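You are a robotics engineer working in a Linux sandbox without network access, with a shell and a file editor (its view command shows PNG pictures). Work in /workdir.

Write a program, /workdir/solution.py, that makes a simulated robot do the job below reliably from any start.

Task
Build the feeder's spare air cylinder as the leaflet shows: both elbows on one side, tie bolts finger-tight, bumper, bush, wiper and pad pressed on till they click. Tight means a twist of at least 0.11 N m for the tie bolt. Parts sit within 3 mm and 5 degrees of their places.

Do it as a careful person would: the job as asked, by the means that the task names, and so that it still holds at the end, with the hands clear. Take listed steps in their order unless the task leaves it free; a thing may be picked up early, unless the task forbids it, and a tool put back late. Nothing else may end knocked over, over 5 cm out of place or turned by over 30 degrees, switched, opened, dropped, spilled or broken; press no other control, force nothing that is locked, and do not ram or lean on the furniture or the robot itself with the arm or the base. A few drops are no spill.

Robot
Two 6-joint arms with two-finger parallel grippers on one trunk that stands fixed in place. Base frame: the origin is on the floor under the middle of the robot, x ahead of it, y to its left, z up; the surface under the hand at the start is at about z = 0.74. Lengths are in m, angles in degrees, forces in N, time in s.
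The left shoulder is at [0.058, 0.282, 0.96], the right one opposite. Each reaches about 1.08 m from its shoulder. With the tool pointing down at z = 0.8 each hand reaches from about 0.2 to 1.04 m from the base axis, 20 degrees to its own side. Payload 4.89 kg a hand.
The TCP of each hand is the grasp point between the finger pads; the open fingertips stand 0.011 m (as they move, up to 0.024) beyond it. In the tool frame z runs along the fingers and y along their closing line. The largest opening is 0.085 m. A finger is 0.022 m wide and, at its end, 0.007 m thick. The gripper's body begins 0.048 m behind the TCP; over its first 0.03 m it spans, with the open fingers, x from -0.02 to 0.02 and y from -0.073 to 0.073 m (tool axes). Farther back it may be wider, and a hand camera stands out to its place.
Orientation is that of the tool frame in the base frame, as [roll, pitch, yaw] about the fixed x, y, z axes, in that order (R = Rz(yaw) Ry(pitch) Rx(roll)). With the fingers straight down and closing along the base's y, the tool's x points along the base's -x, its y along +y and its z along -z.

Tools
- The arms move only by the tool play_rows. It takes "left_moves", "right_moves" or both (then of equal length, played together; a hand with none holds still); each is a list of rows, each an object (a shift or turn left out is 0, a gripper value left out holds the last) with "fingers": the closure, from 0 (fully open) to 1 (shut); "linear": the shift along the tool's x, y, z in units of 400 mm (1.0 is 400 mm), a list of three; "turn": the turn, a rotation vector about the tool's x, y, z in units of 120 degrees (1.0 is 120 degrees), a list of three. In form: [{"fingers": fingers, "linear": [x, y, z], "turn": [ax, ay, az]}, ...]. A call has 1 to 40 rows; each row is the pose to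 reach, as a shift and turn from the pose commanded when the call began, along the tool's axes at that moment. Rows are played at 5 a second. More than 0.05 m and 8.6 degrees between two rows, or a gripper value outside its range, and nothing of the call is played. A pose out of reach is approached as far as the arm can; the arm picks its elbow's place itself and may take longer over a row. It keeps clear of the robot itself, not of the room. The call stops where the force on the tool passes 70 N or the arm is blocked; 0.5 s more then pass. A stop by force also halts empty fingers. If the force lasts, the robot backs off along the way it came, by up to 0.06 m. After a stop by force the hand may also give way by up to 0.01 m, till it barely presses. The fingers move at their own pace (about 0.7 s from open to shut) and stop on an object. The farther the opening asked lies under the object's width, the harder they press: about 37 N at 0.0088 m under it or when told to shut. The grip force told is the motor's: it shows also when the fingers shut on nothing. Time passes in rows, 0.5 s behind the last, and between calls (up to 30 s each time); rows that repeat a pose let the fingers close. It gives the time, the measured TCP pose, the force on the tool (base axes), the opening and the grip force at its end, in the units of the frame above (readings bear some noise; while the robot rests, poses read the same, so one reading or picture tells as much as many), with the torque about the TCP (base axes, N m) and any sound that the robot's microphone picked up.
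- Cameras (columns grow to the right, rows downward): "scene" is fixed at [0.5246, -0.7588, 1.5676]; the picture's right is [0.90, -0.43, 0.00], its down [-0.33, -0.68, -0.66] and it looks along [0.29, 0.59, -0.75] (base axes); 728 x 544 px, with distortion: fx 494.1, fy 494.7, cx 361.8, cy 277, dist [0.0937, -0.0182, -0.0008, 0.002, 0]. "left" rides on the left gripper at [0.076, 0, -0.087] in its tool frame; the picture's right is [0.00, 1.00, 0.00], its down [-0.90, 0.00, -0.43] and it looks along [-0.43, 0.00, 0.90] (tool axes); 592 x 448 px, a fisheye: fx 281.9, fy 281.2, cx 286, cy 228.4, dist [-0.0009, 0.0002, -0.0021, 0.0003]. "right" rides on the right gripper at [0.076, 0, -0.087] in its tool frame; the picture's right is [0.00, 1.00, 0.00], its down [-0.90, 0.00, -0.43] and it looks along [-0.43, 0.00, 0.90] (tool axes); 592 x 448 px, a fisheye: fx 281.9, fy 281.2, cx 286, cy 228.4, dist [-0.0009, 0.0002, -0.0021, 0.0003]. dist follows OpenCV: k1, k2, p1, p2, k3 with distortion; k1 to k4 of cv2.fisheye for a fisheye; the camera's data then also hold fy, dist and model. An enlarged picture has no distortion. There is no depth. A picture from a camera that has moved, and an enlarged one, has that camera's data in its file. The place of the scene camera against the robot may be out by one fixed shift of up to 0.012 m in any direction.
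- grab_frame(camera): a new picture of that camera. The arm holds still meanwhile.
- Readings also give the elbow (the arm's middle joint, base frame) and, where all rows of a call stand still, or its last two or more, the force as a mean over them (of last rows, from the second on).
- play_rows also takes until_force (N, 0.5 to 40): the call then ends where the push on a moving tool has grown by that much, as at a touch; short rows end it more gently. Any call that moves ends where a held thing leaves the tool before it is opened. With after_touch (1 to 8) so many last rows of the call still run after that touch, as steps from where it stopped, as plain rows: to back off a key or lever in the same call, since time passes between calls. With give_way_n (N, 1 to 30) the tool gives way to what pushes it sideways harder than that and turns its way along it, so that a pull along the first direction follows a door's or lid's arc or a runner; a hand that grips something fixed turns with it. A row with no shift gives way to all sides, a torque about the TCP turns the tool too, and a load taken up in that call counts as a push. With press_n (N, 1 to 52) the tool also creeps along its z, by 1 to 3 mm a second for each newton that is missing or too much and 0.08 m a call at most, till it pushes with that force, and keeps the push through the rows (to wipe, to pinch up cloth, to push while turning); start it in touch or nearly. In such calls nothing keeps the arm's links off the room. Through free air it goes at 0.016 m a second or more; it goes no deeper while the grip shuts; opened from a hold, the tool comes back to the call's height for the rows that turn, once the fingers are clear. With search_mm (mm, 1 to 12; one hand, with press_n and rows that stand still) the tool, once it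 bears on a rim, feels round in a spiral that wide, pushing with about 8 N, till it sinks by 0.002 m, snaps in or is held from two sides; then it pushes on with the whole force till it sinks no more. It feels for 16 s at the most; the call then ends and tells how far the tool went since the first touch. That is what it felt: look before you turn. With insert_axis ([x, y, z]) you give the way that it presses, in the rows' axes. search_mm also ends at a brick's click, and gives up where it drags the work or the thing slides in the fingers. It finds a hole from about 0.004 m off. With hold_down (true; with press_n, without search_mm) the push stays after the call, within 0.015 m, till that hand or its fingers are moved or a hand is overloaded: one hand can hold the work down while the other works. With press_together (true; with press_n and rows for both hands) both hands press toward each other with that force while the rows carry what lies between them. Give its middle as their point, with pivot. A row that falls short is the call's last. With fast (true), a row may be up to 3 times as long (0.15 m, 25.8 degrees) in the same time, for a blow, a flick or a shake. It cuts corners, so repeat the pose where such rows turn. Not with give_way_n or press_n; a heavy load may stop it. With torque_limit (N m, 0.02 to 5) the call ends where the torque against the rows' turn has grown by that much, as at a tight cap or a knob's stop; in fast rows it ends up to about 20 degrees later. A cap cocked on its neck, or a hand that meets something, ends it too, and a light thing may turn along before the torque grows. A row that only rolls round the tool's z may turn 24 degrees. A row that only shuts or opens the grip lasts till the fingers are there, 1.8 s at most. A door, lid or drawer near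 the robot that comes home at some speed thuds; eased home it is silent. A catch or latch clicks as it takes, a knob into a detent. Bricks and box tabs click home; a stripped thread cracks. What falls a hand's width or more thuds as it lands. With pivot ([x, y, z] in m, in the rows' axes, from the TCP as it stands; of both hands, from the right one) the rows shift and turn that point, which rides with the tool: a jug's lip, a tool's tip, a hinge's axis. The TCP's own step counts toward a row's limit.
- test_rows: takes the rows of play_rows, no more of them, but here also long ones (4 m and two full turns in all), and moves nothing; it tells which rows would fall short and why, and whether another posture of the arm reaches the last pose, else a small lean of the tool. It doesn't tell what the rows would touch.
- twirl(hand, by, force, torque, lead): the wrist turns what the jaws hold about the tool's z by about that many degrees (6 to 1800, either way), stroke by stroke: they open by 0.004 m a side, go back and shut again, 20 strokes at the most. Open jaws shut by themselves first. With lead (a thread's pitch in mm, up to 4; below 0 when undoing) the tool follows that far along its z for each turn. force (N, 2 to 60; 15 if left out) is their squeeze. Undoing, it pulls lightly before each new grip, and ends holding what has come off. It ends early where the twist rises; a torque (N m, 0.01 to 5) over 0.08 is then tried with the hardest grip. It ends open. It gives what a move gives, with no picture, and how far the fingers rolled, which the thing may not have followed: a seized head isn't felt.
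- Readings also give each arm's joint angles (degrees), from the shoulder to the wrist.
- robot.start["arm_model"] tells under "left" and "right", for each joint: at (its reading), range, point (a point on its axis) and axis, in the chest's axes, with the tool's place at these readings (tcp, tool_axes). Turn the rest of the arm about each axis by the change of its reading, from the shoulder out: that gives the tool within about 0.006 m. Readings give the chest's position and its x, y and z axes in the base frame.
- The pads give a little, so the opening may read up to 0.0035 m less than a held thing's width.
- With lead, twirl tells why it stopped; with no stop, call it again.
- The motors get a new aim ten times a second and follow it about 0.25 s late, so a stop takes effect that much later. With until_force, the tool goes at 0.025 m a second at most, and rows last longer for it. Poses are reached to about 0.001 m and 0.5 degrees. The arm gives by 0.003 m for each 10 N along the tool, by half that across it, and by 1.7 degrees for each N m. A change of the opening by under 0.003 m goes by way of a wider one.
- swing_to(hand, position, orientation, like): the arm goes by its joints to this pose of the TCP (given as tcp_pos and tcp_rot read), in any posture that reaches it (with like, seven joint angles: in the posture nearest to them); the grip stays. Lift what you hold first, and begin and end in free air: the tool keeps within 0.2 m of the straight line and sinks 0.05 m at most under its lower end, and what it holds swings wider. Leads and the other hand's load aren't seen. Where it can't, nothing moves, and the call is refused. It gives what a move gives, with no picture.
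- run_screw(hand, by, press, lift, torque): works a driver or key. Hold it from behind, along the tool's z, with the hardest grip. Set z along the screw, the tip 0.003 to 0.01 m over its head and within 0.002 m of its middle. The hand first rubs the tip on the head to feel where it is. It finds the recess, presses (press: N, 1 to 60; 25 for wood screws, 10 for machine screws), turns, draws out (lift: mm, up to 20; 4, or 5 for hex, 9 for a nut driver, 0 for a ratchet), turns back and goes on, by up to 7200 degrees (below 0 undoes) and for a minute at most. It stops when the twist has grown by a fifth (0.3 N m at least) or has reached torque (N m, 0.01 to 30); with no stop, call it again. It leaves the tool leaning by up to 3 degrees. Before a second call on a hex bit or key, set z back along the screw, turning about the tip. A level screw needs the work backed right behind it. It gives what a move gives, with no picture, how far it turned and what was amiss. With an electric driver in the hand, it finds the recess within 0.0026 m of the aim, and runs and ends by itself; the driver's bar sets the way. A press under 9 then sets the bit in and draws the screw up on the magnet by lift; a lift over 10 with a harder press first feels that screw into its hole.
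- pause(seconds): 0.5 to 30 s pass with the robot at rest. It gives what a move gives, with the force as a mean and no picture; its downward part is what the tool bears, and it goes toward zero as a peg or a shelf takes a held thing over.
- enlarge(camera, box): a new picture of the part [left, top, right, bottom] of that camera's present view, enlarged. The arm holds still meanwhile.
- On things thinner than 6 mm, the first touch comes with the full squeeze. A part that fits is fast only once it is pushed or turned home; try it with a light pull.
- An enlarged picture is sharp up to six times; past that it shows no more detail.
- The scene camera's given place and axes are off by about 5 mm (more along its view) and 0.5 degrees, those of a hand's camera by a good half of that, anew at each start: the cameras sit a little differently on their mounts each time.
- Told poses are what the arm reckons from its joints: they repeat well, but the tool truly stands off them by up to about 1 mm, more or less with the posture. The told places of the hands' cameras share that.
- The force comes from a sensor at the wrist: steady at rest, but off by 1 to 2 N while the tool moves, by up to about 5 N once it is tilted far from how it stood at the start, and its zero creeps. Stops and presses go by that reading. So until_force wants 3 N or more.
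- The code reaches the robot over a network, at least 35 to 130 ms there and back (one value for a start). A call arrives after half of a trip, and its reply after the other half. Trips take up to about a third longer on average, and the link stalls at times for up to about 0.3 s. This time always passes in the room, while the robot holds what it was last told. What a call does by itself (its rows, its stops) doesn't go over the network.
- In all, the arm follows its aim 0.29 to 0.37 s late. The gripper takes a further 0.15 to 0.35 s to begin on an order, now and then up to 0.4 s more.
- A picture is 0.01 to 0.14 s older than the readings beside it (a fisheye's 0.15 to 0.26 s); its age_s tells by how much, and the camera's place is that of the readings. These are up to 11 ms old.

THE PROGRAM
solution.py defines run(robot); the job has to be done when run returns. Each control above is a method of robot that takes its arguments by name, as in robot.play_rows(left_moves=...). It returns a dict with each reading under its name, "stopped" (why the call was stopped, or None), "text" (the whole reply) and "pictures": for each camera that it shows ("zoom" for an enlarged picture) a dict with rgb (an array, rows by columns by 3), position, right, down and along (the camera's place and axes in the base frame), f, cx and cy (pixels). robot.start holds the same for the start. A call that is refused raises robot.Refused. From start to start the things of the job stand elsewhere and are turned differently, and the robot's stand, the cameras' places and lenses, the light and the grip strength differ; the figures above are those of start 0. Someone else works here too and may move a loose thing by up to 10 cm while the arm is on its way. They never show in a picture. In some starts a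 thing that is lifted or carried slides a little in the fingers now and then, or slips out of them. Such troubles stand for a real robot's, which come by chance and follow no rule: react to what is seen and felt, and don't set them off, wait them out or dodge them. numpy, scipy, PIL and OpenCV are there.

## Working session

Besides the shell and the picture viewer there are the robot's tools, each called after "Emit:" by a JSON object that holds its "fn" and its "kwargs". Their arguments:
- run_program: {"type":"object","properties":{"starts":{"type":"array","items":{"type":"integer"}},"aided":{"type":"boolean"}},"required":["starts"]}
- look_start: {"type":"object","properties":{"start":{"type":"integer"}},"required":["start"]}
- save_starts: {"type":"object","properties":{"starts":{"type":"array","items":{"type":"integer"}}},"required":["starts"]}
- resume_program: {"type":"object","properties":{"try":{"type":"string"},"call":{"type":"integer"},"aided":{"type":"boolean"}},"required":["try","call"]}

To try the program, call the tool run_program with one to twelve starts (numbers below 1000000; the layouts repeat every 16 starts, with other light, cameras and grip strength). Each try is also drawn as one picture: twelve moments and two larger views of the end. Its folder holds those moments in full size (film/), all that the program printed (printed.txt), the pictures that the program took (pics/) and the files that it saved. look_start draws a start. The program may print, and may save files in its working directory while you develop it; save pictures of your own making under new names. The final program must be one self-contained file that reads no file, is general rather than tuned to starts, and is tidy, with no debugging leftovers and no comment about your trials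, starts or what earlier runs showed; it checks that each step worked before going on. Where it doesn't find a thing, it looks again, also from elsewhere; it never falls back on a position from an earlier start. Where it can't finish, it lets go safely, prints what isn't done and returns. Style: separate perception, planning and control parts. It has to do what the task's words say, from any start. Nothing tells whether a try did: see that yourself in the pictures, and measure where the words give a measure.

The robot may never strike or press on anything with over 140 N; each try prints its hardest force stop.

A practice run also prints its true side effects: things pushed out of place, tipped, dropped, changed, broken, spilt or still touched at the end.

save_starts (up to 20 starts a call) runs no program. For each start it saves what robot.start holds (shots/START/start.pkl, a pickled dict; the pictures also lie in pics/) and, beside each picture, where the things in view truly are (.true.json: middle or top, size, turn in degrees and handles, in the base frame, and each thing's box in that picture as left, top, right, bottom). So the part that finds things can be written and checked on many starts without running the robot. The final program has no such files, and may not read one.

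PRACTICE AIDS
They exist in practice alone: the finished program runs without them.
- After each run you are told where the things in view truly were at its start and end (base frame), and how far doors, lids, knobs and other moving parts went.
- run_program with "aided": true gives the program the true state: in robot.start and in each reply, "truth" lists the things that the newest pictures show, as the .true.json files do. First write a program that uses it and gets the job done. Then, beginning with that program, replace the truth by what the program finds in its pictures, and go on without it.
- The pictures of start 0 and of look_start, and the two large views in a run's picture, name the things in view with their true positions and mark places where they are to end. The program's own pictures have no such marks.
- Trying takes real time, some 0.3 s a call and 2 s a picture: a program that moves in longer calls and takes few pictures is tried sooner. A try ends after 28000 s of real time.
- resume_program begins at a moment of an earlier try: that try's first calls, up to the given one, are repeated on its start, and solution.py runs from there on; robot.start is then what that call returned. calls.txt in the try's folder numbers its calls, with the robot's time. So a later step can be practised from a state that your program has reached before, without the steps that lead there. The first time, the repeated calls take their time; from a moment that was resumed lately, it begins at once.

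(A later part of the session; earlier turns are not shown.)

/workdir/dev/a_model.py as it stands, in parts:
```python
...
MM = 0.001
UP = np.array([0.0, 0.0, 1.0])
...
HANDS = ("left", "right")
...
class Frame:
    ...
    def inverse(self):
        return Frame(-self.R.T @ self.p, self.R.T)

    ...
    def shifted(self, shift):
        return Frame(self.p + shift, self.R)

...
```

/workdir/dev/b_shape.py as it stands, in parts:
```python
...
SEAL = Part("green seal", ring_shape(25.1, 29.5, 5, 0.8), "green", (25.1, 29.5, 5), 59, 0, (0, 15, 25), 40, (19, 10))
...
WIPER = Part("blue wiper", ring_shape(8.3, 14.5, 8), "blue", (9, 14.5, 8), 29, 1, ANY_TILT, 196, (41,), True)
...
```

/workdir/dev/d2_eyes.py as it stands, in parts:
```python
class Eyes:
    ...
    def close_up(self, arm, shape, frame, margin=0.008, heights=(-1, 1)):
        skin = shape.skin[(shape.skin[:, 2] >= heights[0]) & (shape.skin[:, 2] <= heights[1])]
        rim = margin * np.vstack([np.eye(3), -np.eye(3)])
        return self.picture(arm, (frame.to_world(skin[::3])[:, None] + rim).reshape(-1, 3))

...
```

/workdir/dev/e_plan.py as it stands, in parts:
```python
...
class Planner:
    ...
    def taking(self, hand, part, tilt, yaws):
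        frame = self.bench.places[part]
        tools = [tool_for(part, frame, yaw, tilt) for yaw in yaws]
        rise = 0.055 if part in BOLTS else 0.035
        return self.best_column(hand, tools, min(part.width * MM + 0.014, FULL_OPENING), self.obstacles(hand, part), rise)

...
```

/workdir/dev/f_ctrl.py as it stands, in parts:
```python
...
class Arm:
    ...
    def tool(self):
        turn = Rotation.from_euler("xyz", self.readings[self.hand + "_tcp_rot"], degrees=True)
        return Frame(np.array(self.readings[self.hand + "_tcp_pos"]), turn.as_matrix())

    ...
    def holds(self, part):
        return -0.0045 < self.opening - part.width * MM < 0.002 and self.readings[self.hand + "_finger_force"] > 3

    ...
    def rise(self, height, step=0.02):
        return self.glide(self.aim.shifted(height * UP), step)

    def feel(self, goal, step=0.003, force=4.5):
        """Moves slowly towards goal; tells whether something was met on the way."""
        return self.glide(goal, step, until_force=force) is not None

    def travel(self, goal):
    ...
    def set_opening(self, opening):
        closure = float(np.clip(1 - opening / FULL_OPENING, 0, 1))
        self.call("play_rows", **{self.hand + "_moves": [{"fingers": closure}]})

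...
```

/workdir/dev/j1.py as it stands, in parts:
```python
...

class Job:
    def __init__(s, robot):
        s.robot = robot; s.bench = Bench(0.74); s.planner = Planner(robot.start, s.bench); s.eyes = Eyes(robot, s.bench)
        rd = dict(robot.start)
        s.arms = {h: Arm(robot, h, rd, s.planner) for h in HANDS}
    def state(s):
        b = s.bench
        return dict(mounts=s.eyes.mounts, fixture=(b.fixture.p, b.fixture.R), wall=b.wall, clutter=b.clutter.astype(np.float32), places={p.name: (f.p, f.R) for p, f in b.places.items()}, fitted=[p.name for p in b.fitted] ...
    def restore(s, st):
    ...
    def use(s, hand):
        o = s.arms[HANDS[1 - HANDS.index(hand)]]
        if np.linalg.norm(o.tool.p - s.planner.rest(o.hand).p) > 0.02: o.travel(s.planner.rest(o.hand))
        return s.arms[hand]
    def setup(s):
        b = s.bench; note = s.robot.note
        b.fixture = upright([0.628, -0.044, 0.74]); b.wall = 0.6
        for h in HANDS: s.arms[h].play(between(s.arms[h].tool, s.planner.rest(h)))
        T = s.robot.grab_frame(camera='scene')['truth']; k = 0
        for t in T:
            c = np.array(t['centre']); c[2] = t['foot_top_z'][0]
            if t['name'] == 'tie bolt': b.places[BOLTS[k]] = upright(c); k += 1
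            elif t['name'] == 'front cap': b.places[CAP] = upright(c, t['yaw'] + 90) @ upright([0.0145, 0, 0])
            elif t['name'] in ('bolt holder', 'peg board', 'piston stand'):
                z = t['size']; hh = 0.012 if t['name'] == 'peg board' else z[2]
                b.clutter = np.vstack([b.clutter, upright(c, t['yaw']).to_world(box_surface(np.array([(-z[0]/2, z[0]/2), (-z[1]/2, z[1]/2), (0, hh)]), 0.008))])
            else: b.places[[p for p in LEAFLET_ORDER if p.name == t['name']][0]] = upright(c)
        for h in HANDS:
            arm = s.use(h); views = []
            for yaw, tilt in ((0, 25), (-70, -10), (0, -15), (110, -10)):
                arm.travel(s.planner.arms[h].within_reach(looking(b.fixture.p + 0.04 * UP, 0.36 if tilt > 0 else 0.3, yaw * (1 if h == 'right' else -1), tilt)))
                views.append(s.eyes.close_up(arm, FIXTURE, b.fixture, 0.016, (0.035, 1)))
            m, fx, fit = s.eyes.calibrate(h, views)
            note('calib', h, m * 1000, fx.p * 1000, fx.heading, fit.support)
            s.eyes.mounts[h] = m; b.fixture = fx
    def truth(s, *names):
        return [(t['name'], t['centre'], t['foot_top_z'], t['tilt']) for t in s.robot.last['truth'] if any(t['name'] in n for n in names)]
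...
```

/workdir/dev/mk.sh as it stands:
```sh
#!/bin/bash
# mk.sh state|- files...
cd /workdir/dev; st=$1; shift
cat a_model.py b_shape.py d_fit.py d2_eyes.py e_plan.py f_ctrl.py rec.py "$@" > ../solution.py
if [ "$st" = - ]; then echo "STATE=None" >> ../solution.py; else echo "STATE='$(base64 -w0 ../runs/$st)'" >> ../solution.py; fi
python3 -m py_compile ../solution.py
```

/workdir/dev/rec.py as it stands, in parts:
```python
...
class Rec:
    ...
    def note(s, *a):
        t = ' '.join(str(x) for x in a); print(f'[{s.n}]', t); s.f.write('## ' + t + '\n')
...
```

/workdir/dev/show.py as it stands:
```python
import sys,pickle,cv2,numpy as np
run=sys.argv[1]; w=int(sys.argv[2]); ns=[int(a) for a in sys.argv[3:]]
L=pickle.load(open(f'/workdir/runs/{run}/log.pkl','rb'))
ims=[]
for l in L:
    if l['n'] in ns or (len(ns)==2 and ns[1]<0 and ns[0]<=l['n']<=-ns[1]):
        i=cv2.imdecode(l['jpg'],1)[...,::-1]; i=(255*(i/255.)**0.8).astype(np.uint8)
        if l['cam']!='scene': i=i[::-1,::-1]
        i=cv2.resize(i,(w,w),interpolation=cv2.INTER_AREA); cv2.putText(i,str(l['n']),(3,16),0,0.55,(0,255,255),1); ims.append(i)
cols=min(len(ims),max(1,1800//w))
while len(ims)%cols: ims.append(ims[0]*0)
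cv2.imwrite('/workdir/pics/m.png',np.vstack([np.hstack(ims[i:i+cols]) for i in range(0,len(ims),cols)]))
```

Emit:
{"fn": "resume_program", "kwargs": {"try": "007_start11", "call": 28, "aided": true}}

```text
start 11: the program ran to its end; ended at 130 s after 57 calls; force stops 0; side effects: rm board is still touched; rm seal is still touched; picture: runs/009_start11/film.png
truly, at the start (base frame, m): green seal middle [0.635, 0.371, 0.76], turned -94.0 degrees; black cushion middle [0.488, -0.026, 0.746], turned -112.0 degrees; piston rod middle [0.748, -0.037, 0.833], turned -94.0 degrees; brown sensing ring middle [0.629, 0.291, 0.762], turned -94.0 degrees; white stop tube middle [0.513, 0.293, 0.751], turned -148.0 degrees; barrel middle [0.505, -0.117, 0.795], turned -73.0 degrees; front cap middle [0.689, -0.415, 0.761], turned 16.0 degrees; orange bumper middle [0.623, 0.221, 0.762], turned -94.0 degrees; flanged bush middle [0.603, -0.228, 0.754], turned 31.0 degrees; blue wiper middle [0.619, 0.161, 0.762], turned -94.0 degrees; red pusher pad middle [0.45, -0.281, 0.751], turned 6.0 degrees; tie bolt middle [0.712, -0.192, 0.831], turned -56.0 degrees; tie bolt middle [0.737, -0.23, 0.831], turned -56.0 degrees; tie bolt middle [0.762, -0.267, 0.831], turned -56.0 degrees; tie bolt middle [0.787, -0.304, 0.831], turned -56.0 degrees; peg board middle [0.627, 0.271, 0.751], turned -94.0 degrees
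truly, at the end (base frame, m): green seal middle [0.629, 0.399, 0.756], turned -95.0 degrees; black cushion middle [0.625, -0.04, 0.793], turned -23.0 degrees; piston rod middle [0.748, -0.037, 0.833], turned -94.0 degrees; brown sensing ring middle [0.634, 0.278, 0.762], turned -93.0 degrees; white stop tube middle [0.513, 0.293, 0.751], turned -148.0 degrees; barrel middle [0.505, -0.117, 0.795], turned -73.0 degrees; front cap middle [0.689, -0.415, 0.761], turned 16.0 degrees; orange bumper middle [0.629, 0.208, 0.762], turned -93.0 degrees; flanged bush middle [0.603, -0.228, 0.754], turned 31.0 degrees; blue wiper middle [0.626, 0.148, 0.762], turned -94.0 degrees; red pusher pad middle [0.45, -0.281, 0.751], turned 6.0 degrees; tie bolt middle [0.712, -0.192, 0.831], turned -56.0 degrees; tie bolt middle [0.737, -0.23, 0.831], turned -56.0 degrees; tie bolt middle [0.762, -0.267, 0.831], turned -56.0 degrees; tie bolt middle [0.787, -0.304, 0.831], turned -56.0 degrees; peg board middle [0.634, 0.258, 0.751], turned -94.0 degrees
else 0.03) * f.axis), 0.01)
         ~~~~~~~~~^^^^^^^^^^^^^^^^^^^^^^^^^^^^^^^^^^^^^^^^^^^^^^^^^^^^^^^^^^^^^^^^^^^
  File "solution.py", line 824, in glide
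    return self.play(between(self.aim, goal, step), **options)
           ~~~~~~~~~^^^^^^^^^^^^^^^^^^^^^^^^^^^^^^^^^^^^^^^^^^
  File "solution.py", line 818, in play
    raise Slipped(f"the {self.part.name} left the fingers")
<run_path>.Slipped: the green seal left the fingers

During handling of the above exception, another exception occurred:

Traceback (most recent call last):
  File "solution.py", line 950, in take
    try: arm.glide(arm.aim.shifted((0.07 if part in BOLTS else 0.03) * f.axis), 0.01)
         ~~~~~~~~~^^^^^^^^^^^^^^^^^^^^^^^^^^^^^^^^^^^^^^^^^^^^^^^^^^^^^^^^^^^^^^^^^^^
  File "solution.py", line 824, in glide
    return self.play(between(self.aim, goal, step), **options)
           ~~~~~~~~~^^^^^^^^^^^^^^^^^^^^^^^^^^^^^^^^^^^^^^^^^^
  File "solution.py", line 818, in play
    raise Slipped(f"the {self.part.name} left the fingers")
<run_path>.Slipped: the green seal left the fingers

During handling of the above exception, another exception occurred:

Traceback (most recent call last):
  File "solution.py", line 950, in take
    try: arm.glide(arm.aim.shifted((0.07 if part in BOLTS else 0.03) * f.axis), 0.01)
         ~~~~~~~~~^^^^^^^^^^^^^^^^^^^^^^^^^^^^^^^^^^^^^^^^^^^^^^^^^^^^^^^^^^^^^^^^^^^
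  File "solution.py", line 824, in glide
    return self.play(between(self.aim, goal, step), **options)
           ~~~~~~~~~^^^^^^^^^^^^^^^^^^^^^^^^^^^^^^^^^^^^^^^^^^
  File "solution.py", line 818, in play
    raise Slipped(f"the {self.part.name} left the fingers")
<run_path>.Slipped: the green seal left the fingers

During handling of the above exception, another exception occurred:

Traceback (most recent call last):
  File "solution.py", line 1016, in run
    main(job, dump)
    ~~~~^^^^^^^^^^^
  File "solution.py", line 1022, in main
    dump(); job.put(part)
            ~~~~~~~^^^^^^
  File "solution.py", line 958, in put
    arm, take, fit = s.take(part)
                     ~~~~~~^^^^^^
  File "solution.py", line 953, in take
    return s.take(part, True)
           ~~~~~~^^^^^^^^^^^^
  File "solution.py", line 953, in take
    return s.take(part, True)
           ~~~~~~^^^^^^^^^^^^
  File "solution.py", line 953, in take
    return s.take(part, True)
           ~~~~~~^^^^^^^^^^^^
  File "solution.py", line 946, in take
    assert arm.holds(part)
           ~~~~~~~~~^^^^^^
AssertionError
```

```bash
cd /workdir; cat > dev/tr.sh <<'EOF'
#!/bin/bash
# tr.sh run from to
awk -v a=$2 -v b=$3 '/^[0-9]/{n=$1} n>=a && n<=b' /workdir/runs/$1*/trace.txt | grep -v '^[0-9]* pause\|^[0-9]* enlarge' | sed -e 's/play_rows //; s/{} //; s/the force on the tool changed by as much as was asked/FORCE/; s/; the commanded pose now lies on the row.s line, as far along as the tool got//; s/; the commanded pose is now the measured one/ (sync)/; s/ (left hand)//; s/ (right hand)//; s/until_force/uf/' | cut -c1-${4:-400}
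EOF
chmod +x dev/tr.sh; dev/tr.sh 009 29 200; python3 dev/show.py 009_start11 360 28 -200
```

```text
30 r n=17 t=52.1 [0.3588, -0.479, 1.0992] [-179.9, 0.1, 179.8] F[0.1, 0.1, 0.2] T[-0.01, 0.05, -0.01] o=0.0852 g=0.0 
31 l n=1 t=53.6 [0.3587, 0.2986, 1.1002] [180.0, 0.0, -179.7] F[0.2, -0.2, 0.0] T[0.03, 0.03, 0.01] o=0.0464 g=0.0 
32 l n=19 t=58.3 [0.4874, -0.0262, 0.7953] [180.0, -0.1, 59.8] F[0.2, 0.1, 0.1] T[-0.01, 0.04, 0.03] o=0.0464 g=0.0 
##  seen d=[ 1.03 -0.19  0.  ] r=[-0.    0.   -0.02] 0.92 83 [('black cushion', [0.488, -0.026, 0.746], [0.74, 0.752], 0)]
35 l n=1 t=60.7 [0.4881, -0.0263, 0.7954] [-179.9, 0.0, 59.9] F[-0.1, 0.3, 0.2] T[-0.03, -0.02, 0.02] o=0.0464 g=0.1 
36 {'uf': 4.5} l n=6 t=62.6 [0.4883, -0.0265, 0.7675] [-179.9, 0.0, 59.9] F[-0.2, 0.1, 0.4] T[0.01, -0.03, 0.03] o=0.0464 g=0.0 
37 l n=1 t=64.7 [0.4883, -0.0265, 0.7675] [-179.9, 0.0, 59.9] F[0.2, -0.1, 0.3] T[0.03, 0.03, 0.04] o=0.0316 g=29.6 
##  gripped 0.0316 [ 0.2 -0.1  0.3] True
38 l n=4 t=66.2 [0.4888, -0.0257, 0.7971] [-179.9, 0.0, 59.9] F[0.0, -0.1, -0.3] T[0.02, 0.0, 0.0] o=0.0316 g=29.9 
39 l n=17 t=70.5 [0.625, -0.0404, 0.8256] [180.0, 0.0, 150.0] F[-0.1, 0.0, 0.4] T[0.0, -0.01, 0.02] o=0.0316 g=29.8 
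##  in hand, free d=[ 0.57 -0.02  1.35] r=[ 0.04 -0.02 -0.  ] 0.96 66 0.0316 [('black cushion', [0.624, -0.04, 0.805], [0.799, 0.811], 0)]
##  in hand, level d=[ 0.02 -0.91  0.  ] r=[-0.  0. -0.] 0.61 37
42 l n=1 t=72.8 [0.6258, -0.0412, 0.8218] [180.0, 0.0, 150.0] F[-0.1, 0.3, 0.3] T[-0.04, -0.02, 0.03] o=0.0316 g=29.8 
43 {'uf': 8} l n=3 t=74.4 [0.626, -0.0411, 0.8147] [180.0, 0.0, 150.0] F[-0.2, -0.2, 1.3] T[0.04, -0.04, 0.04] o=0.0316 g=29.6 stopped in row 3: FORCE
##  down True d=[-0.47 -0.37  0.01] r=[-0.05 -0.09  0.01] [-0.2 -0.2  1.3] 0
44 {'press_n': 12} l n=6 t=76.4 [0.626, -0.0411, 0.8146] [180.0, 0.1, 150.0] F[-3.1, 2.0, 12.9] T[0.1, 0.08, 0.03] o=0.0316 g=30.1 
##  pressed d=[-0.5  -0.41 -0.09] r=[-0.14 -0.04  0.01] [-3.1  2.  12.9] 0
45 l n=1 t=78.8 [0.626, -0.041, 0.8147] [180.0, 0.0, 150.0] F[0.2, -0.1, 0.0] T[0.03, 0.02, 0.01] o=0.0408 g=0.1 
46 l n=3 t=80.2 [0.6257, -0.0408, 0.8586] [180.0, 0.1, 150.0] F[0.1, 0.0, -0.2] T[0.01, 0.01, 0.0] o=0.0408 g=0.0 
##  placed d=[0.22 0.21 0.85] r=[-0.  0.  0.] 0.93 84 [('black cushion', [0.625, -0.04, 0.793], [0.787, 0.799], 0), ('piston rod', [0.748, -0.037, 0.833], [0.74, 0.927], 0)]
## PLAN green seal left [15. -0.  0.] [-29.91  -0.     0.  ] 0.0 0.06 0.2
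49 l n=1 t=83.0 [0.6255, -0.0407, 0.8587] [180.0, 0.0, 150.0] F[0.2, -0.1, -0.4] T[0.03, 0.02, 0.0] o=0.0736 g=0.0 
50 l n=12 t=86.2 [0.635, 0.3709, 0.8022] [180.0, -0.1, -165.0] F[0.1, -0.6, 0.6] T[0.11, 0.01, 0.01] o=0.0736 g=0.1 
##  seen d=[-0.07  0.11  0.  ] r=[ 0.   -0.   -0.04] 0.77 112 [('green seal', [0.635, 0.371, 0.76], [0.758, 0.763], 0)]
53 l n=1 t=88.4 [0.6351, 0.3709, 0.8019] [180.0, 0.0, -165.1] F[0.1, -0.3, -0.2] T[0.06, 0.01, 0.0] o=0.0736 g=0.1 
54 {'uf': 4.5} l n=5 t=90.2 [0.6353, 0.3706, 0.7766] [180.0, 0.0, -165.1] F[0.5, 0.0, 0.4] T[0.01, 0.07, 0.01] o=0.0736 g=0.0 
55 l n=1 t=92.2 [0.6353, 0.3706, 0.7767] [180.0, 0.0, -165.1] F[0.5, 0.0, 0.4] T[0.01, 0.08, 0.0] o=0.0584 g=29.3 
##  gripped 0.0584 [0.5 0.  0.4] True
56 l n=3 t=93.6 [0.6354, 0.371, 0.8003] [-180.0, 0.1, -165.1] F[0.6, 0.2, 0.2] T[-0.01, 0.07, 0.01] o=0.0 g=23.7 stopped in row 3: the held thing left the tool (sync)
##  SLIPPED
57 l n=1 t=95.4 [0.6352, 0.3708, 0.8001] [-179.9, 0.1, -165.1] F[0.3, -0.1, 0.4] T[0.02, 0.03, 0.02] o=0.0728 g=0.1 
58 l n=2 t=96.5 [0.6348, 0.3705, 0.8302] [-179.9, 0.1, -165.1] F[-0.1, -0.4, 0.1] T[0.08, 0.0, 0.01] o=0.0728 g=0.1 
## PLAN green seal left [15.  0. -0.] [-29.91  -0.     0.  ] 0.0 0.06 0.2
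59 l n=1 t=97.7 [0.6348, 0.3705, 0.8302] [-179.9, 0.1, -165.1] F[-0.1, -0.1, -0.2] T[0.04, 0.0, 0.0] o=0.0728 g=0.1 
60 l n=2 t=98.8 [0.6346, 0.3706, 0.8022] [-179.9, 0.1, -165.1] F[0.0, 0.0, 0.6] T[0.0, 0.0, 0.02] o=0.0728 g=0.1 
##  seen d=[-0.73  0.12  1.  ] r=[-0.02  0.18  0.  ] 0.96 139 [('green seal', [0.635, 0.371, 0.76], [0.758, 0.763], 0)]
63 l n=1 t=101.1 [0.6339, 0.371, 0.8022] [179.7, -0.3, -165.1] F[0.2, -0.3, 0.3] T[0.04, 0.02, 0.02] o=0.0728 g=0.0 
64 {'uf': 4.5} l n=5 t=102.9 [0.6341, 0.3711, 0.778] [179.7, -0.3, -165.1] F[0.1, -0.1, 0.4] T[0.01, 0.01, 0.02] o=0.0728 g=0.1 
65 l n=1 t=104.9 [0.6341, 0.371, 0.778] [179.8, -0.3, -165.1] F[0.1, -0.2, 0.3] T[0.02, 0.02, 0.02] o=0.0584 g=29.7 
##  gripped 0.0584 [ 0.1 -0.2  0.3] True
66 l n=3 t=106.5 [0.6337, 0.3709, 0.8061] [179.8, -0.1, -165.1] F[0.2, 0.2, -0.1] T[-0.02, 0.03, 0.01] o=0.0036 g=1.8 stopped in row 3: the held thing left the tool (sync)
##  SLIPPED
67 l n=1 t=108.2 [0.6337, 0.3708, 0.8061] [179.8, -0.1, -165.1] F[0.0, -0.1, 0.0] T[0.02, -0.01, 0.02] o=0.0736 g=0.1 
68 l n=2 t=109.3 [0.6335, 0.3705, 0.8359] [179.8, 0.0, -165.1] F[0.3, -0.1, -0.5] T[0.02, 0.04, -0.01] o=0.0736 g=0.1 
## PLAN green seal left [15.   -0.18  0.03] [-29.91  -0.     0.  ] 0.0 0.06 0.2
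69 l n=1 t=110.5 [0.6335, 0.3705, 0.8359] [179.8, -0.1, -165.1] F[0.2, -0.1, -0.3] T[0.04, 0.03, -0.01] o=0.0736 g=0.0 
70 l n=2 t=111.7 [0.6343, 0.3716, 0.8041] [179.8, 0.0, -165.1] F[0.1, -0.2, 0.2] T[0.04, 0.02, 0.02] o=0.0736 g=0.2 
##  seen d=[ 0.23  1.19 -0.16] r=[-0.29  0.   -0.02] 0.95 138 [('green seal', [0.635, 0.372, 0.76], [0.758, 0.763], 0)]
73 l n=1 t=114.0 [0.6344, 0.3725, 0.803] [-179.8, -0.4, -165.1] F[-0.2, -0.4, 0.5] T[0.06, -0.05, 0.02] o=0.0736 g=0.1 
74 {'uf': 4.5} l n=6 t=115.9 [0.6349, 0.3725, 0.7779] [-179.8, -0.4, -165.1] F[0.0, 0.3, 0.4] T[-0.04, 0.0, 0.03] o=0.0736 g=0.1 
75 l n=1 t=118.0 [0.6349, 0.3724, 0.7778] [-179.8, -0.4, -165.1] F[-0.3, 0.4, 0.7] T[-0.05, -0.06, 0.03] o=0.058 g=29.8 
##  gripped 0.058 [-0.3  0.4  0.7] True
76 l n=3 t=119.2 [0.6339, 0.3726, 0.7932] [-179.6, -0.2, -165.1] F[-0.6, -0.1, 0.0] T[0.03, -0.06, 0.03] o=0.0 g=12.7 stopped in row 3: the held thing left the tool (sync)
##  SLIPPED
77 l n=1 t=120.9 [0.6342, 0.3723, 0.7932] [-179.7, -0.3, -165.1] F[0.0, 0.3, 0.3] T[-0.02, 0.0, 0.02] o=0.0732 g=0.0 
78 l n=2 t=122.1 [0.6343, 0.3724, 0.8228] [-179.7, -0.3, -165.1] F[-0.2, 0.0, 0.1] T[0.03, -0.03, -0.01] o=0.0732 g=0.0 
## PLAN green seal left [15.   -0.26 -0.25] [-29.91  -0.     0.  ] 0.0 0.06 0.2
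79 l n=1 t=123.3 [0.6344, 0.3724, 0.8229] [-179.7, -0.3, -165.1] F[0.0, 0.1, 0.0] T[0.0, -0.02, 0.0] o=0.0732 g=0.0 
80 l n=2 t=124.4 [0.6347, 0.3723, 0.8033] [-179.7, -0.3, -165.1] F[0.0, 0.1, 0.2] T[0.0, 0.0, 0.02] o=0.0732 g=0.0 
##  seen d=[-0.94  1.83  0.84] r=[-4.26  0.35  0.09] 0.49 71 [('green seal', [0.634, 0.374, 0.761], [0.752, 0.77], 10)]
83 l n=1 t=126.8 [0.6339, 0.3756, 0.8035] [-175.8, -1.6, -165.1] F[-0.1, -0.3, 0.1] T[0.04, -0.01, 0.01] o=0.0732 g=0.1 
84 {'uf': 4.5} l n=5 t=128.6 [0.6339, 0.3759, 0.7791] [-175.7, -1.8, -165.1] F[0.1, 0.2, 0.4] T[0.0, 0.03, 0.02] o=0.0732 g=0.0 
85 l n=1 t=130.2 [0.6347, 0.377, 0.7858] [-175.5, -1.2, -165.2] F[-1.5, 1.4, 7.7] T[0.02, -0.09, 0.0] o=0.0076 g=29.6 stopped in row 1: the held thing left the tool (sync)
##  gripped 0.0076 [-1.5  1.4  7.7] False
```

View /workdir/pics/m.png

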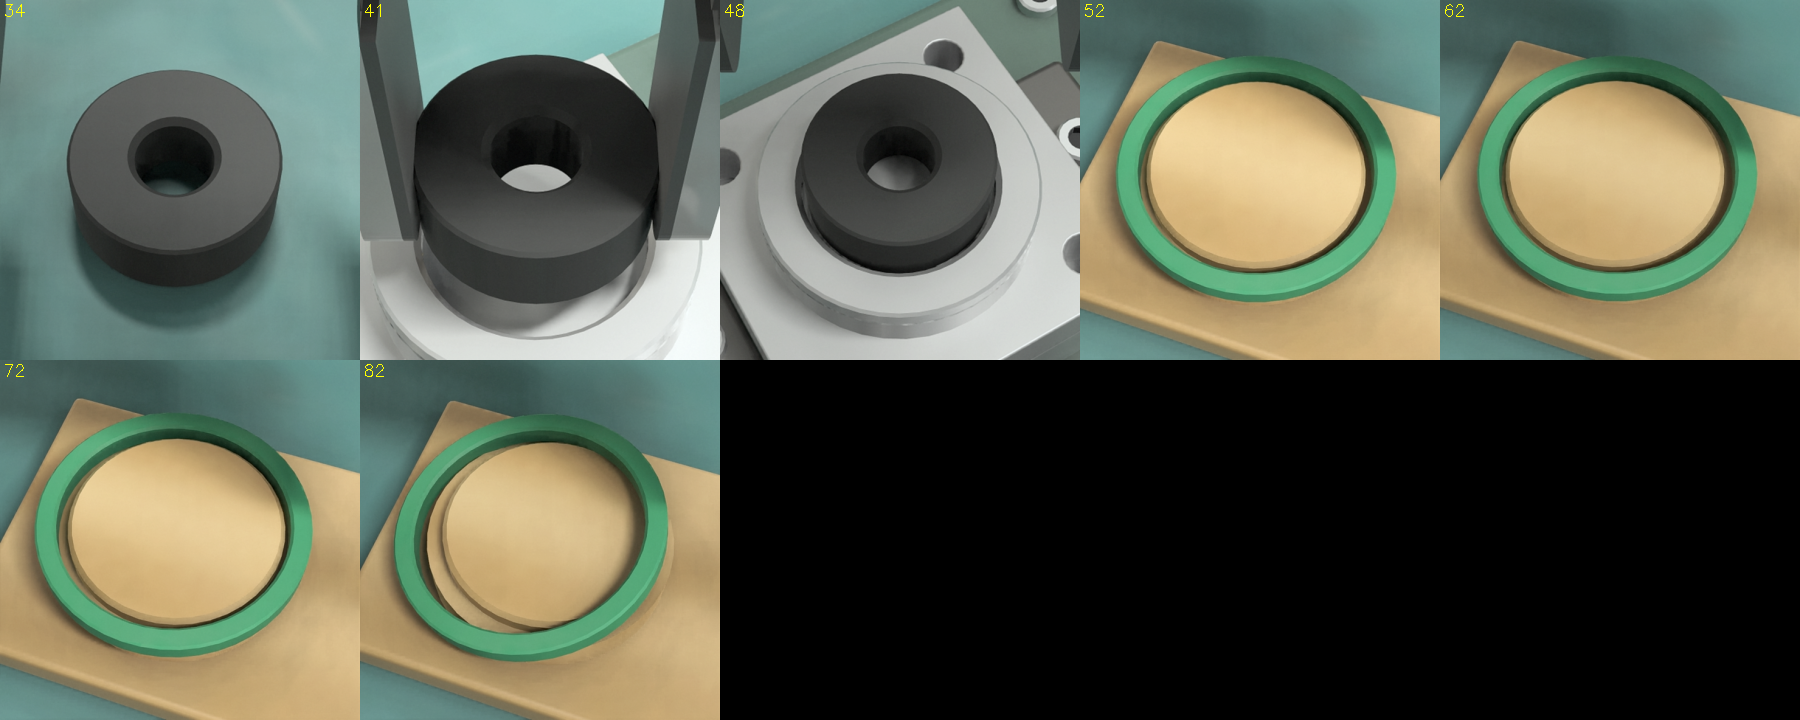

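```bash
cd /workdir/dev; ls ../runs/009_start11; cat > m2.py <<'EOF'
def main(job, dump):
    arm = job.use('left'); note = job.robot.note; b = job.bench; part = SEAL
    take = job.planner.taking('left', part, 0, job.planner.YAWS)
    arm.set_opening(take.opening)
    arm.travel(take.tool.shifted(0.03*UP))
    for deep, op in ((4, 0.056), (4, 0), (0, 0.056), (0, 0)):
        g = take.tool.shifted(-deep*MM*UP)
        arm.feel(g, 0.005); arm.set_opening(op)
        hold = arm.tool.inverse() @ b.places[part]
        for h in (0.003, 0.003, 0.02):
            r = arm.rise(h, 0.01)
            v = job.eyes.close_up(arm, part.shape, arm.tool @ hold, 0.01)
            note(deep, op, h, r, arm.opening, arm.tool.p[2], job.truth(part.name))
            if not arm.holds(part): return
        arm.feel(g, 0.005)
        arm.set_opening(take.opening)
EOF
./mk.sh 009_start11/state48.pkl j1.py m2.py
```

```text
calls.txt
film
film.png
log.pkl
pics
printed.txt
solution.py
state29.pkl
state48.pkl
trace.txt
```

Emit:
{"fn": "resume_program", "kwargs": {"try": "009_start11", "call": 48, "aided": true}}

```text
start 11: the program ran to its end; ended at 99 s after 14 calls; force stops 0; side effects: none; picture: runs/010_start11/film.png
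truly, at the start (base frame, m): green seal middle [0.635, 0.371, 0.76], turned -94.0 degrees; black cushion middle [0.488, -0.026, 0.746], turned -112.0 degrees; piston rod middle [0.748, -0.037, 0.833], turned -94.0 degrees; brown sensing ring middle [0.629, 0.291, 0.762], turned -94.0 degrees; white stop tube middle [0.513, 0.293, 0.751], turned -148.0 degrees; barrel middle [0.505, -0.117, 0.795], turned -73.0 degrees; front cap middle [0.689, -0.415, 0.761], turned 16.0 degrees; orange bumper middle [0.623, 0.221, 0.762], turned -94.0 degrees; flanged bush middle [0.603, -0.228, 0.754], turned 31.0 degrees; blue wiper middle [0.619, 0.161, 0.762], turned -94.0 degrees; red pusher pad middle [0.45, -0.281, 0.751], turned 6.0 degrees; tie bolt middle [0.712, -0.192, 0.831], turned -56.0 degrees; tie bolt middle [0.737, -0.23, 0.831], turned -56.0 degrees; tie bolt middle [0.762, -0.267, 0.831], turned -56.0 degrees; tie bolt middle [0.787, -0.304, 0.831], turned -56.0 degrees; peg board middle [0.627, 0.271, 0.751], turned -94.0 degrees
truly, at the end (base frame, m): green seal middle [0.635, 0.371, 0.76], turned -95.0 degrees; black cushion middle [0.625, -0.04, 0.793], turned -34.0 degrees; piston rod middle [0.748, -0.037, 0.833], turned -94.0 degrees; brown sensing ring middle [0.629, 0.291, 0.762], turned -94.0 degrees; white stop tube middle [0.513, 0.293, 0.751], turned -148.0 degrees; barrel middle [0.505, -0.117, 0.795], turned -73.0 degrees; front cap middle [0.689, -0.415, 0.761], turned 16.0 degrees; orange bumper middle [0.623, 0.221, 0.762], turned -94.0 degrees; flanged bush middle [0.603, -0.228, 0.754], turned 31.0 degrees; blue wiper middle [0.619, 0.162, 0.762], turned -94.0 degrees; red pusher pad middle [0.45, -0.281, 0.751], turned 6.0 degrees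; tie bolt middle [0.712, -0.192, 0.831], turned -56.0 degrees; tie bolt middle [0.737, -0.23, 0.831], turned -56.0 degrees; tie bolt middle [0.762, -0.267, 0.831], turned -56.0 degrees; tie bolt middle [0.787, -0.304, 0.831], turned -56.0 degrees; peg board middle [0.627, 0.271, 0.751], turned -94.0 degrees
[56] 4 0.056 0.003 None 0.0584 0.7755 [('green seal', [0.635, 0.371, 0.762], [0.759, 0.766], 1)]
[59] 4 0.056 0.003 None 0.0584 0.7783 [('green seal', [0.635, 0.371, 0.763], [0.759, 0.766], 2)]
[62] 4 0.056 0.02 stopped in row 3 (left hand): the held thing left the tool; the commanded pose is now the measured one 0.0564 0.7852 [('green seal', [0.635, 0.371, 0.76], [0.758, 0.763], 0)]
```

```bash
cd /workdir; dev/tr.sh 010 29 200 200; python3 dev/show.py 010_start11 300 28 -200
```

```text
50 l n=1 t=83.8 [0.6254, -0.0409, 0.8591] [180.0, 0.0, 150.0] F[0.1, -0.1, -0.6] T[0.03, 0.0, 0.0] o=0.0736 g=0.0 
51 l n=12 t=87.0 [0.6361, 0.3712, 0.8062] [-179.8, 0.2, -165.1] F[0.0, -0.7, 0.3] T[0.1, 0.01, 0.0] o=0.0736 g=0.0 
52 {'uf': 4.5} l n=7 t=89.2 [0.6351, 0.3712, 0.7725] [-179.9, 0.1, -165.1] F[0.1, -0.3, 0.3] T[0.05, 0.01, 0.02] o=0.0736 g=0.1 
53 l n=1 t=90.5 [0.6351, 0.3712, 0.7724] [-179.9, 0.1, -165.1] F[0.1, -0.4, 0.2] T[0.06, 0.02, 0.02] o=0.0584 g=4.2 
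54 l n=1 t=92.4 [0.6351, 0.3711, 0.7755] [-179.9, 0.2, -165.1] F[0.3, -0.2, -0.2] T[0.03, 0.05, 0.0] o=0.0584 g=5.1 
## 4 0.056 0.003 None 0.0584 0.7755 [('green seal', [0.635, 0.371, 0.762], [0.759, 0.766], 1)]
57 l n=1 t=95.5 [0.6354, 0.371, 0.7783] [179.9, 0.0, -165.1] F[0.4, -0.2, -0.3] T[0.04, 0.06, 0.0] o=0.0584 g=6.0 
## 4 0.056 0.003 None 0.0584 0.7783 [('green seal', [0.635, 0.371, 0.763], [0.759, 0.766], 2)]
60 l n=3 t=97.8 [0.6354, 0.371, 0.7863] [179.9, 0.0, -165.1] F[0.2, -0.3, 0.5] T[0.04, 0.04, 0.01] o=0.0704 g=0.1 stopped in row 3: the held thing left the tool (sync)
## 4 0.056 0.02 stopped in row 3: the held thing left the tool (sync) 0.0564 0.7852 [('green seal', [0.635, 0.371, 0.76], [0.758, 0.763], 0)]
```

View /workdir/pics/m.png

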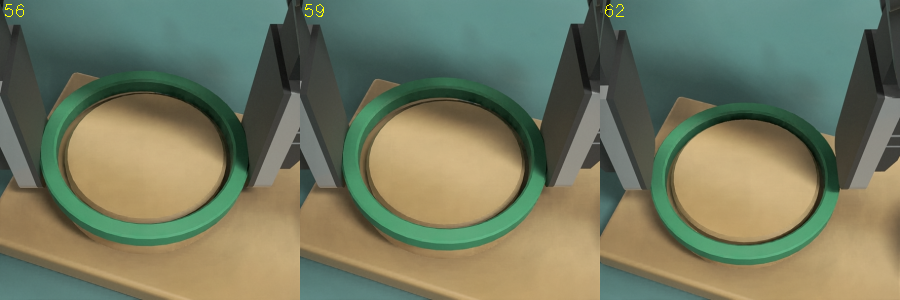

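```bash
cd /workdir/dev; python3 - <<'EOF'
s=open('j1.py').read()
s=s.replace("""        for h in HANDS:
            arm = s.use(h); views = []""","""        for h in (HANDS if CALIB else ()):
            arm = s.use(h); views = []""").replace("class Job:","CALIB = True\nclass Job:")
open('j1.py','w').write(s)
EOF
cat > m2.py <<'EOF'
CALIB = False
def main(job, dump):
    arm = job.use('left'); note = job.robot.note; b = job.bench
    for part, tilt in ((WIPER,0),(SEAL,0)):
        take = job.planner.taking('left', part, tilt, job.planner.YAWS)
        arm.set_opening(take.opening)
        arm.travel(take.tool.shifted(0.03*UP))
        for deep in (4, 2, 0):
            g = take.tool.shifted(-deep*MM*UP)
            arm.feel(g, 0.005); arm.set_opening(0); z=arm.tool.p[2]
            r = arm.rise(0.04, 0.01)
            job.robot.pause(seconds=5)
            job.robot.grab_frame(camera='left')
            note(part.name, deep, r and 'SLIP', arm.opening, round(arm.tool.p[2]-z+0.758,4), job.truth(part.name))
            if not arm.holds(part): break
            arm.feel(g, 0.005)
            arm.set_opening(take.opening)
        arm.rise(0.04)
EOF
./mk.sh - j1.py m2.py
```

```text
(no output)
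```

Emit:
{"fn": "run_program", "kwargs": {"starts": [11,27,43,59], "aided": true}}

```text
start 11: the program ran to its end; ended at 71 s after 35 calls; force stops 0; side effects: none; picture: runs/011_start11/film.png
truly, at the start (base frame, m): green seal middle [0.635, 0.371, 0.76], turned -94.0 degrees; black cushion middle [0.488, -0.026, 0.746], turned -112.0 degrees; piston rod middle [0.748, -0.037, 0.833], turned -94.0 degrees; brown sensing ring middle [0.629, 0.291, 0.762], turned -94.0 degrees; white stop tube middle [0.513, 0.293, 0.751], turned -148.0 degrees; barrel middle [0.505, -0.117, 0.795], turned -73.0 degrees; front cap middle [0.689, -0.415, 0.761], turned 16.0 degrees; orange bumper middle [0.623, 0.221, 0.762], turned -94.0 degrees; flanged bush middle [0.603, -0.228, 0.754], turned 31.0 degrees; blue wiper middle [0.619, 0.161, 0.762], turned -94.0 degrees; red pusher pad middle [0.45, -0.281, 0.751], turned 6.0 degrees; tie bolt middle [0.712, -0.192, 0.831], turned -56.0 degrees; tie bolt middle [0.737, -0.23, 0.831], turned -56.0 degrees; tie bolt middle [0.762, -0.267, 0.831], turned -56.0 degrees; tie bolt middle [0.787, -0.304, 0.831], turned -56.0 degrees; peg board middle [0.627, 0.271, 0.751], turned -94.0 degrees
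truly, at the end (base frame, m): green seal middle [0.633, 0.375, 0.761], turned -96.0 degrees; black cushion middle [0.488, -0.026, 0.746], turned -112.0 degrees; piston rod middle [0.748, -0.037, 0.833], turned -94.0 degrees; brown sensing ring middle [0.628, 0.291, 0.762], turned -94.0 degrees; white stop tube middle [0.513, 0.293, 0.751], turned -148.0 degrees; barrel middle [0.505, -0.117, 0.795], turned -73.0 degrees; front cap middle [0.689, -0.415, 0.761], turned 16.0 degrees; orange bumper middle [0.623, 0.222, 0.762], turned -94.0 degrees; flanged bush middle [0.603, -0.228, 0.754], turned 31.0 degrees; blue wiper middle [0.619, 0.162, 0.762], turned -92.0 degrees; red pusher pad middle [0.45, -0.281, 0.751], turned 6.0 degrees; tie bolt middle [0.712, -0.192, 0.831], turned -56.0 degrees; tie bolt middle [0.737, -0.23, 0.831], turned -56.0 degrees; tie bolt middle [0.762, -0.267, 0.831], turned -56.0 degrees; tie bolt middle [0.787, -0.304, 0.831], turned -56.0 degrees; peg board middle [0.627, 0.272, 0.751], turned -94.0 degrees
[10] blue wiper 4 None 0.0284 0.7981 [('blue wiper', [0.619, 0.162, 0.803], [0.798, 0.807], 3)]
[17] blue wiper 2 None 0.0284 0.7979 [('blue wiper', [0.619, 0.161, 0.802], [0.798, 0.806], 0)]
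[24] blue wiper 0 None 0.028 0.7976 [('blue wiper', [0.619, 0.161, 0.802], [0.798, 0.806], 0)]
[34] green seal 4 SLIP 0.0 0.7901 [('green seal', [0.633, 0.375, 0.761], [0.754, 0.769], 7)]

start 27: the program ran to its end; ended at 73 s after 35 calls; force stops 0; side effects: none; picture: runs/011_start27/film.png
truly, at the start (base frame, m): green seal middle [0.635, 0.371, 0.76], turned -94.0 degrees; black cushion middle [0.488, -0.026, 0.746], turned -112.0 degrees; piston rod middle [0.748, -0.037, 0.833], turned -94.0 degrees; brown sensing ring middle [0.629, 0.291, 0.762], turned -94.0 degrees; white stop tube middle [0.513, 0.294, 0.751], turned -148.0 degrees; barrel middle [0.505, -0.117, 0.795], turned -73.0 degrees; front cap middle [0.689, -0.415, 0.761], turned 16.0 degrees; orange bumper middle [0.623, 0.221, 0.762], turned -94.0 degrees; flanged bush middle [0.603, -0.228, 0.754], turned 31.0 degrees; blue wiper middle [0.619, 0.162, 0.762], turned -94.0 degrees; red pusher pad middle [0.45, -0.28, 0.751], turned 6.0 degrees; tie bolt middle [0.712, -0.192, 0.831], turned -56.0 degrees; tie bolt middle [0.737, -0.23, 0.831], turned -56.0 degrees; tie bolt middle [0.762, -0.267, 0.831], turned -56.0 degrees; tie bolt middle [0.788, -0.304, 0.831], turned -56.0 degrees; peg board middle [0.627, 0.271, 0.751], turned -94.0 degrees
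truly, at the end (base frame, m): green seal middle [0.635, 0.37, 0.76], turned -97.0 degrees; black cushion middle [0.488, -0.026, 0.746], turned -112.0 degrees; piston rod middle [0.748, -0.037, 0.833], turned -94.0 degrees; brown sensing ring middle [0.628, 0.292, 0.762], turned -94.0 degrees; white stop tube middle [0.513, 0.294, 0.751], turned -148.0 degrees; barrel middle [0.505, -0.117, 0.795], turned -73.0 degrees; front cap middle [0.689, -0.415, 0.761], turned 16.0 degrees; orange bumper middle [0.622, 0.222, 0.762], turned -95.0 degrees; flanged bush middle [0.603, -0.228, 0.754], turned 31.0 degrees; blue wiper middle [0.617, 0.162, 0.762], turned -96.0 degrees; red pusher pad middle [0.45, -0.28, 0.751], turned 6.0 degrees; tie bolt middle [0.712, -0.192, 0.831], turned -56.0 degrees; tie bolt middle [0.737, -0.23, 0.831], turned -56.0 degrees; tie bolt middle [0.762, -0.267, 0.831], turned -56.0 degrees; tie bolt middle [0.788, -0.304, 0.831], turned -56.0 degrees; peg board middle [0.626, 0.272, 0.751], turned -95.0 degrees
[10] blue wiper 4 None 0.029 0.7984 [('blue wiper', [0.62, 0.161, 0.803], [0.797, 0.808], 5)]
[17] blue wiper 2 None 0.0287 0.7977 [('blue wiper', [0.619, 0.161, 0.802], [0.797, 0.807], 2)]
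[24] blue wiper 0 None 0.0287 0.7978 [('blue wiper', [0.619, 0.161, 0.802], [0.798, 0.807], 2)]
[34] green seal 4 SLIP 0.0 0.7864 [('green seal', [0.635, 0.37, 0.76], [0.758, 0.763], 0)]

start 43: the program ran to its end; ended at 69 s after 35 calls; force stops 0; side effects: none; picture: runs/011_start43/film.png
truly, at the start (base frame, m): green seal middle [0.635, 0.371, 0.76], turned -94.0 degrees; black cushion middle [0.488, -0.026, 0.746], turned -112.0 degrees; piston rod middle [0.748, -0.037, 0.833], turned -94.0 degrees; brown sensing ring middle [0.629, 0.291, 0.762], turned -94.0 degrees; white stop tube middle [0.513, 0.293, 0.751], turned -148.0 degrees; barrel middle [0.505, -0.117, 0.795], turned -73.0 degrees; front cap middle [0.689, -0.415, 0.761], turned 16.0 degrees; orange bumper middle [0.623, 0.221, 0.762], turned -94.0 degrees; flanged bush middle [0.603, -0.228, 0.754], turned 31.0 degrees; blue wiper middle [0.619, 0.161, 0.762], turned -94.0 degrees; red pusher pad middle [0.45, -0.281, 0.751], turned 6.0 degrees; tie bolt middle [0.712, -0.192, 0.831], turned -56.0 degrees; tie bolt middle [0.737, -0.23, 0.831], turned -56.0 degrees; tie bolt middle [0.762, -0.267, 0.831], turned -56.0 degrees; tie bolt middle [0.787, -0.304, 0.831], turned -56.0 degrees; peg board middle [0.627, 0.271, 0.751], turned -94.0 degrees
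truly, at the end (base frame, m): green seal middle [0.634, 0.371, 0.76], turned -94.0 degrees; black cushion middle [0.488, -0.026, 0.746], turned -112.0 degrees; piston rod middle [0.748, -0.037, 0.833], turned -94.0 degrees; brown sensing ring middle [0.629, 0.291, 0.762], turned -94.0 degrees; white stop tube middle [0.513, 0.293, 0.751], turned -148.0 degrees; barrel middle [0.505, -0.117, 0.795], turned -73.0 degrees; front cap middle [0.689, -0.415, 0.761], turned 16.0 degrees; orange bumper middle [0.624, 0.222, 0.762], turned -94.0 degrees; flanged bush middle [0.603, -0.228, 0.754], turned 31.0 degrees; blue wiper middle [0.619, 0.161, 0.762], turned -93.0 degrees; red pusher pad middle [0.45, -0.281, 0.751], turned 6.0 degrees; tie bolt middle [0.712, -0.192, 0.831], turned -56.0 degrees; tie bolt middle [0.737, -0.23, 0.831], turned -56.0 degrees; tie bolt middle [0.762, -0.267, 0.831], turned -56.0 degrees; tie bolt middle [0.787, -0.304, 0.831], turned -56.0 degrees; peg board middle [0.628, 0.272, 0.751], turned -94.0 degrees
[10] blue wiper 4 None 0.0283 0.7979 [('blue wiper', [0.619, 0.161, 0.802], [0.798, 0.806], 0)]
[17] blue wiper 2 None 0.0283 0.7977 [('blue wiper', [0.619, 0.161, 0.802], [0.798, 0.807], 2)]
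[24] blue wiper 0 None 0.0283 0.7982 [('blue wiper', [0.619, 0.161, 0.802], [0.798, 0.806], 0)]
[34] green seal 4 SLIP 0.0112 0.782 [('green seal', [0.634, 0.371, 0.76], [0.758, 0.763], 0)]

start 59: the program ran to its end; ended at 72 s after 35 calls; force stops 0; side effects: none; picture: runs/011_start59/film.png
truly, at the start (base frame, m): green seal middle [0.635, 0.371, 0.76], turned -94.0 degrees; black cushion middle [0.488, -0.026, 0.746], turned -112.0 degrees; piston rod middle [0.748, -0.037, 0.833], turned -94.0 degrees; brown sensing ring middle [0.629, 0.291, 0.762], turned -94.0 degrees; white stop tube middle [0.513, 0.293, 0.751], turned -148.0 degrees; barrel middle [0.505, -0.117, 0.795], turned -73.0 degrees; front cap middle [0.689, -0.415, 0.761], turned 16.0 degrees; orange bumper middle [0.623, 0.221, 0.762], turned -94.0 degrees; flanged bush middle [0.603, -0.228, 0.754], turned 31.0 degrees; blue wiper middle [0.619, 0.161, 0.762], turned -94.0 degrees; red pusher pad middle [0.45, -0.281, 0.751], turned 6.0 degrees; tie bolt middle [0.712, -0.192, 0.831], turned -56.0 degrees; tie bolt middle [0.737, -0.23, 0.831], turned -56.0 degrees; tie bolt middle [0.762, -0.267, 0.831], turned -56.0 degrees; tie bolt middle [0.787, -0.304, 0.831], turned -56.0 degrees; bolt holder middle [0.747, -0.248, 0.765], turned -56.0 degrees
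truly, at the end (base frame, m): green seal middle [0.635, 0.37, 0.76], turned -95.0 degrees; black cushion middle [0.488, -0.026, 0.746], turned -112.0 degrees; piston rod middle [0.748, -0.037, 0.833], turned -94.0 degrees; brown sensing ring middle [0.629, 0.291, 0.762], turned -94.0 degrees; white stop tube middle [0.513, 0.293, 0.751], turned -148.0 degrees; barrel middle [0.505, -0.117, 0.795], turned -73.0 degrees; front cap middle [0.689, -0.415, 0.761], turned 16.0 degrees; orange bumper middle [0.624, 0.221, 0.762], turned -94.0 degrees; flanged bush middle [0.603, -0.228, 0.754], turned 31.0 degrees; blue wiper middle [0.62, 0.161, 0.762], turned -91.0 degrees; red pusher pad middle [0.45, -0.281, 0.751], turned 6.0 degrees; tie bolt middle [0.712, -0.192, 0.831], turned -56.0 degrees; tie bolt middle [0.737, -0.23, 0.831], turned -56.0 degrees; tie bolt middle [0.762, -0.267, 0.831], turned -56.0 degrees; tie bolt middle [0.787, -0.304, 0.831], turned -56.0 degrees; peg board middle [0.628, 0.272, 0.751], turned -94.0 degrees
[10] blue wiper 4 None 0.0284 0.7977 [('blue wiper', [0.619, 0.161, 0.802], [0.798, 0.807], 1)]
[17] blue wiper 2 None 0.0288 0.798 [('blue wiper', [0.619, 0.162, 0.803], [0.798, 0.807], 3)]
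[24] blue wiper 0 None 0.0288 0.7977 [('blue wiper', [0.62, 0.161, 0.804], [0.798, 0.809], 6)]
[34] green seal 4 SLIP 0.0 0.7912 [('green seal', [0.635, 0.37, 0.76], [0.758, 0.763], 0)]
```

```bash
cd /workdir/dev; cat > m2.py <<'EOF'
CALIB = False
def main(job, dump):
    arm = job.use('left'); note = job.robot.note; b = job.bench; part = SEAL; b.wall = 0.7
    for tilt, deep, op in ((45, 1, 0), (0, 4, 0.054), (0, 4, 0)):
        take = job.planner.taking('left', part, tilt, job.planner.YAWS)
        arm.set_opening(take.opening)
        arm.travel(take.tool.shifted(0.03*UP))
        g = take.tool.shifted(-deep*MM*UP)
        arm.feel(g, 0.005); arm.set_opening(op); z=arm.tool.p[2]
        for h in (0.003, 0, 0.004, 0.03, 0):
            if h: r = arm.rise(h, 0.004)
            else: job.robot.pause(seconds=5)
            job.robot.grab_frame(camera='left')
            note(tilt, deep, op, h, r and 'SLIP', arm.opening, arm.readings['left_finger_force'], round(arm.tool.p[2]-z+0.758,4), job.truth(part.name)[0][1:])
            if not arm.holds(part): break
        if arm.holds(part): arm.feel(g, 0.005)
        arm.set_opening(take.opening)
        arm.rise(0.04)
        job.robot.grab_frame(camera='left')
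        if job.truth(part.name)[0][3] > 1: break
EOF
./mk.sh - j1.py m2.py
```

```text
(no output)
```

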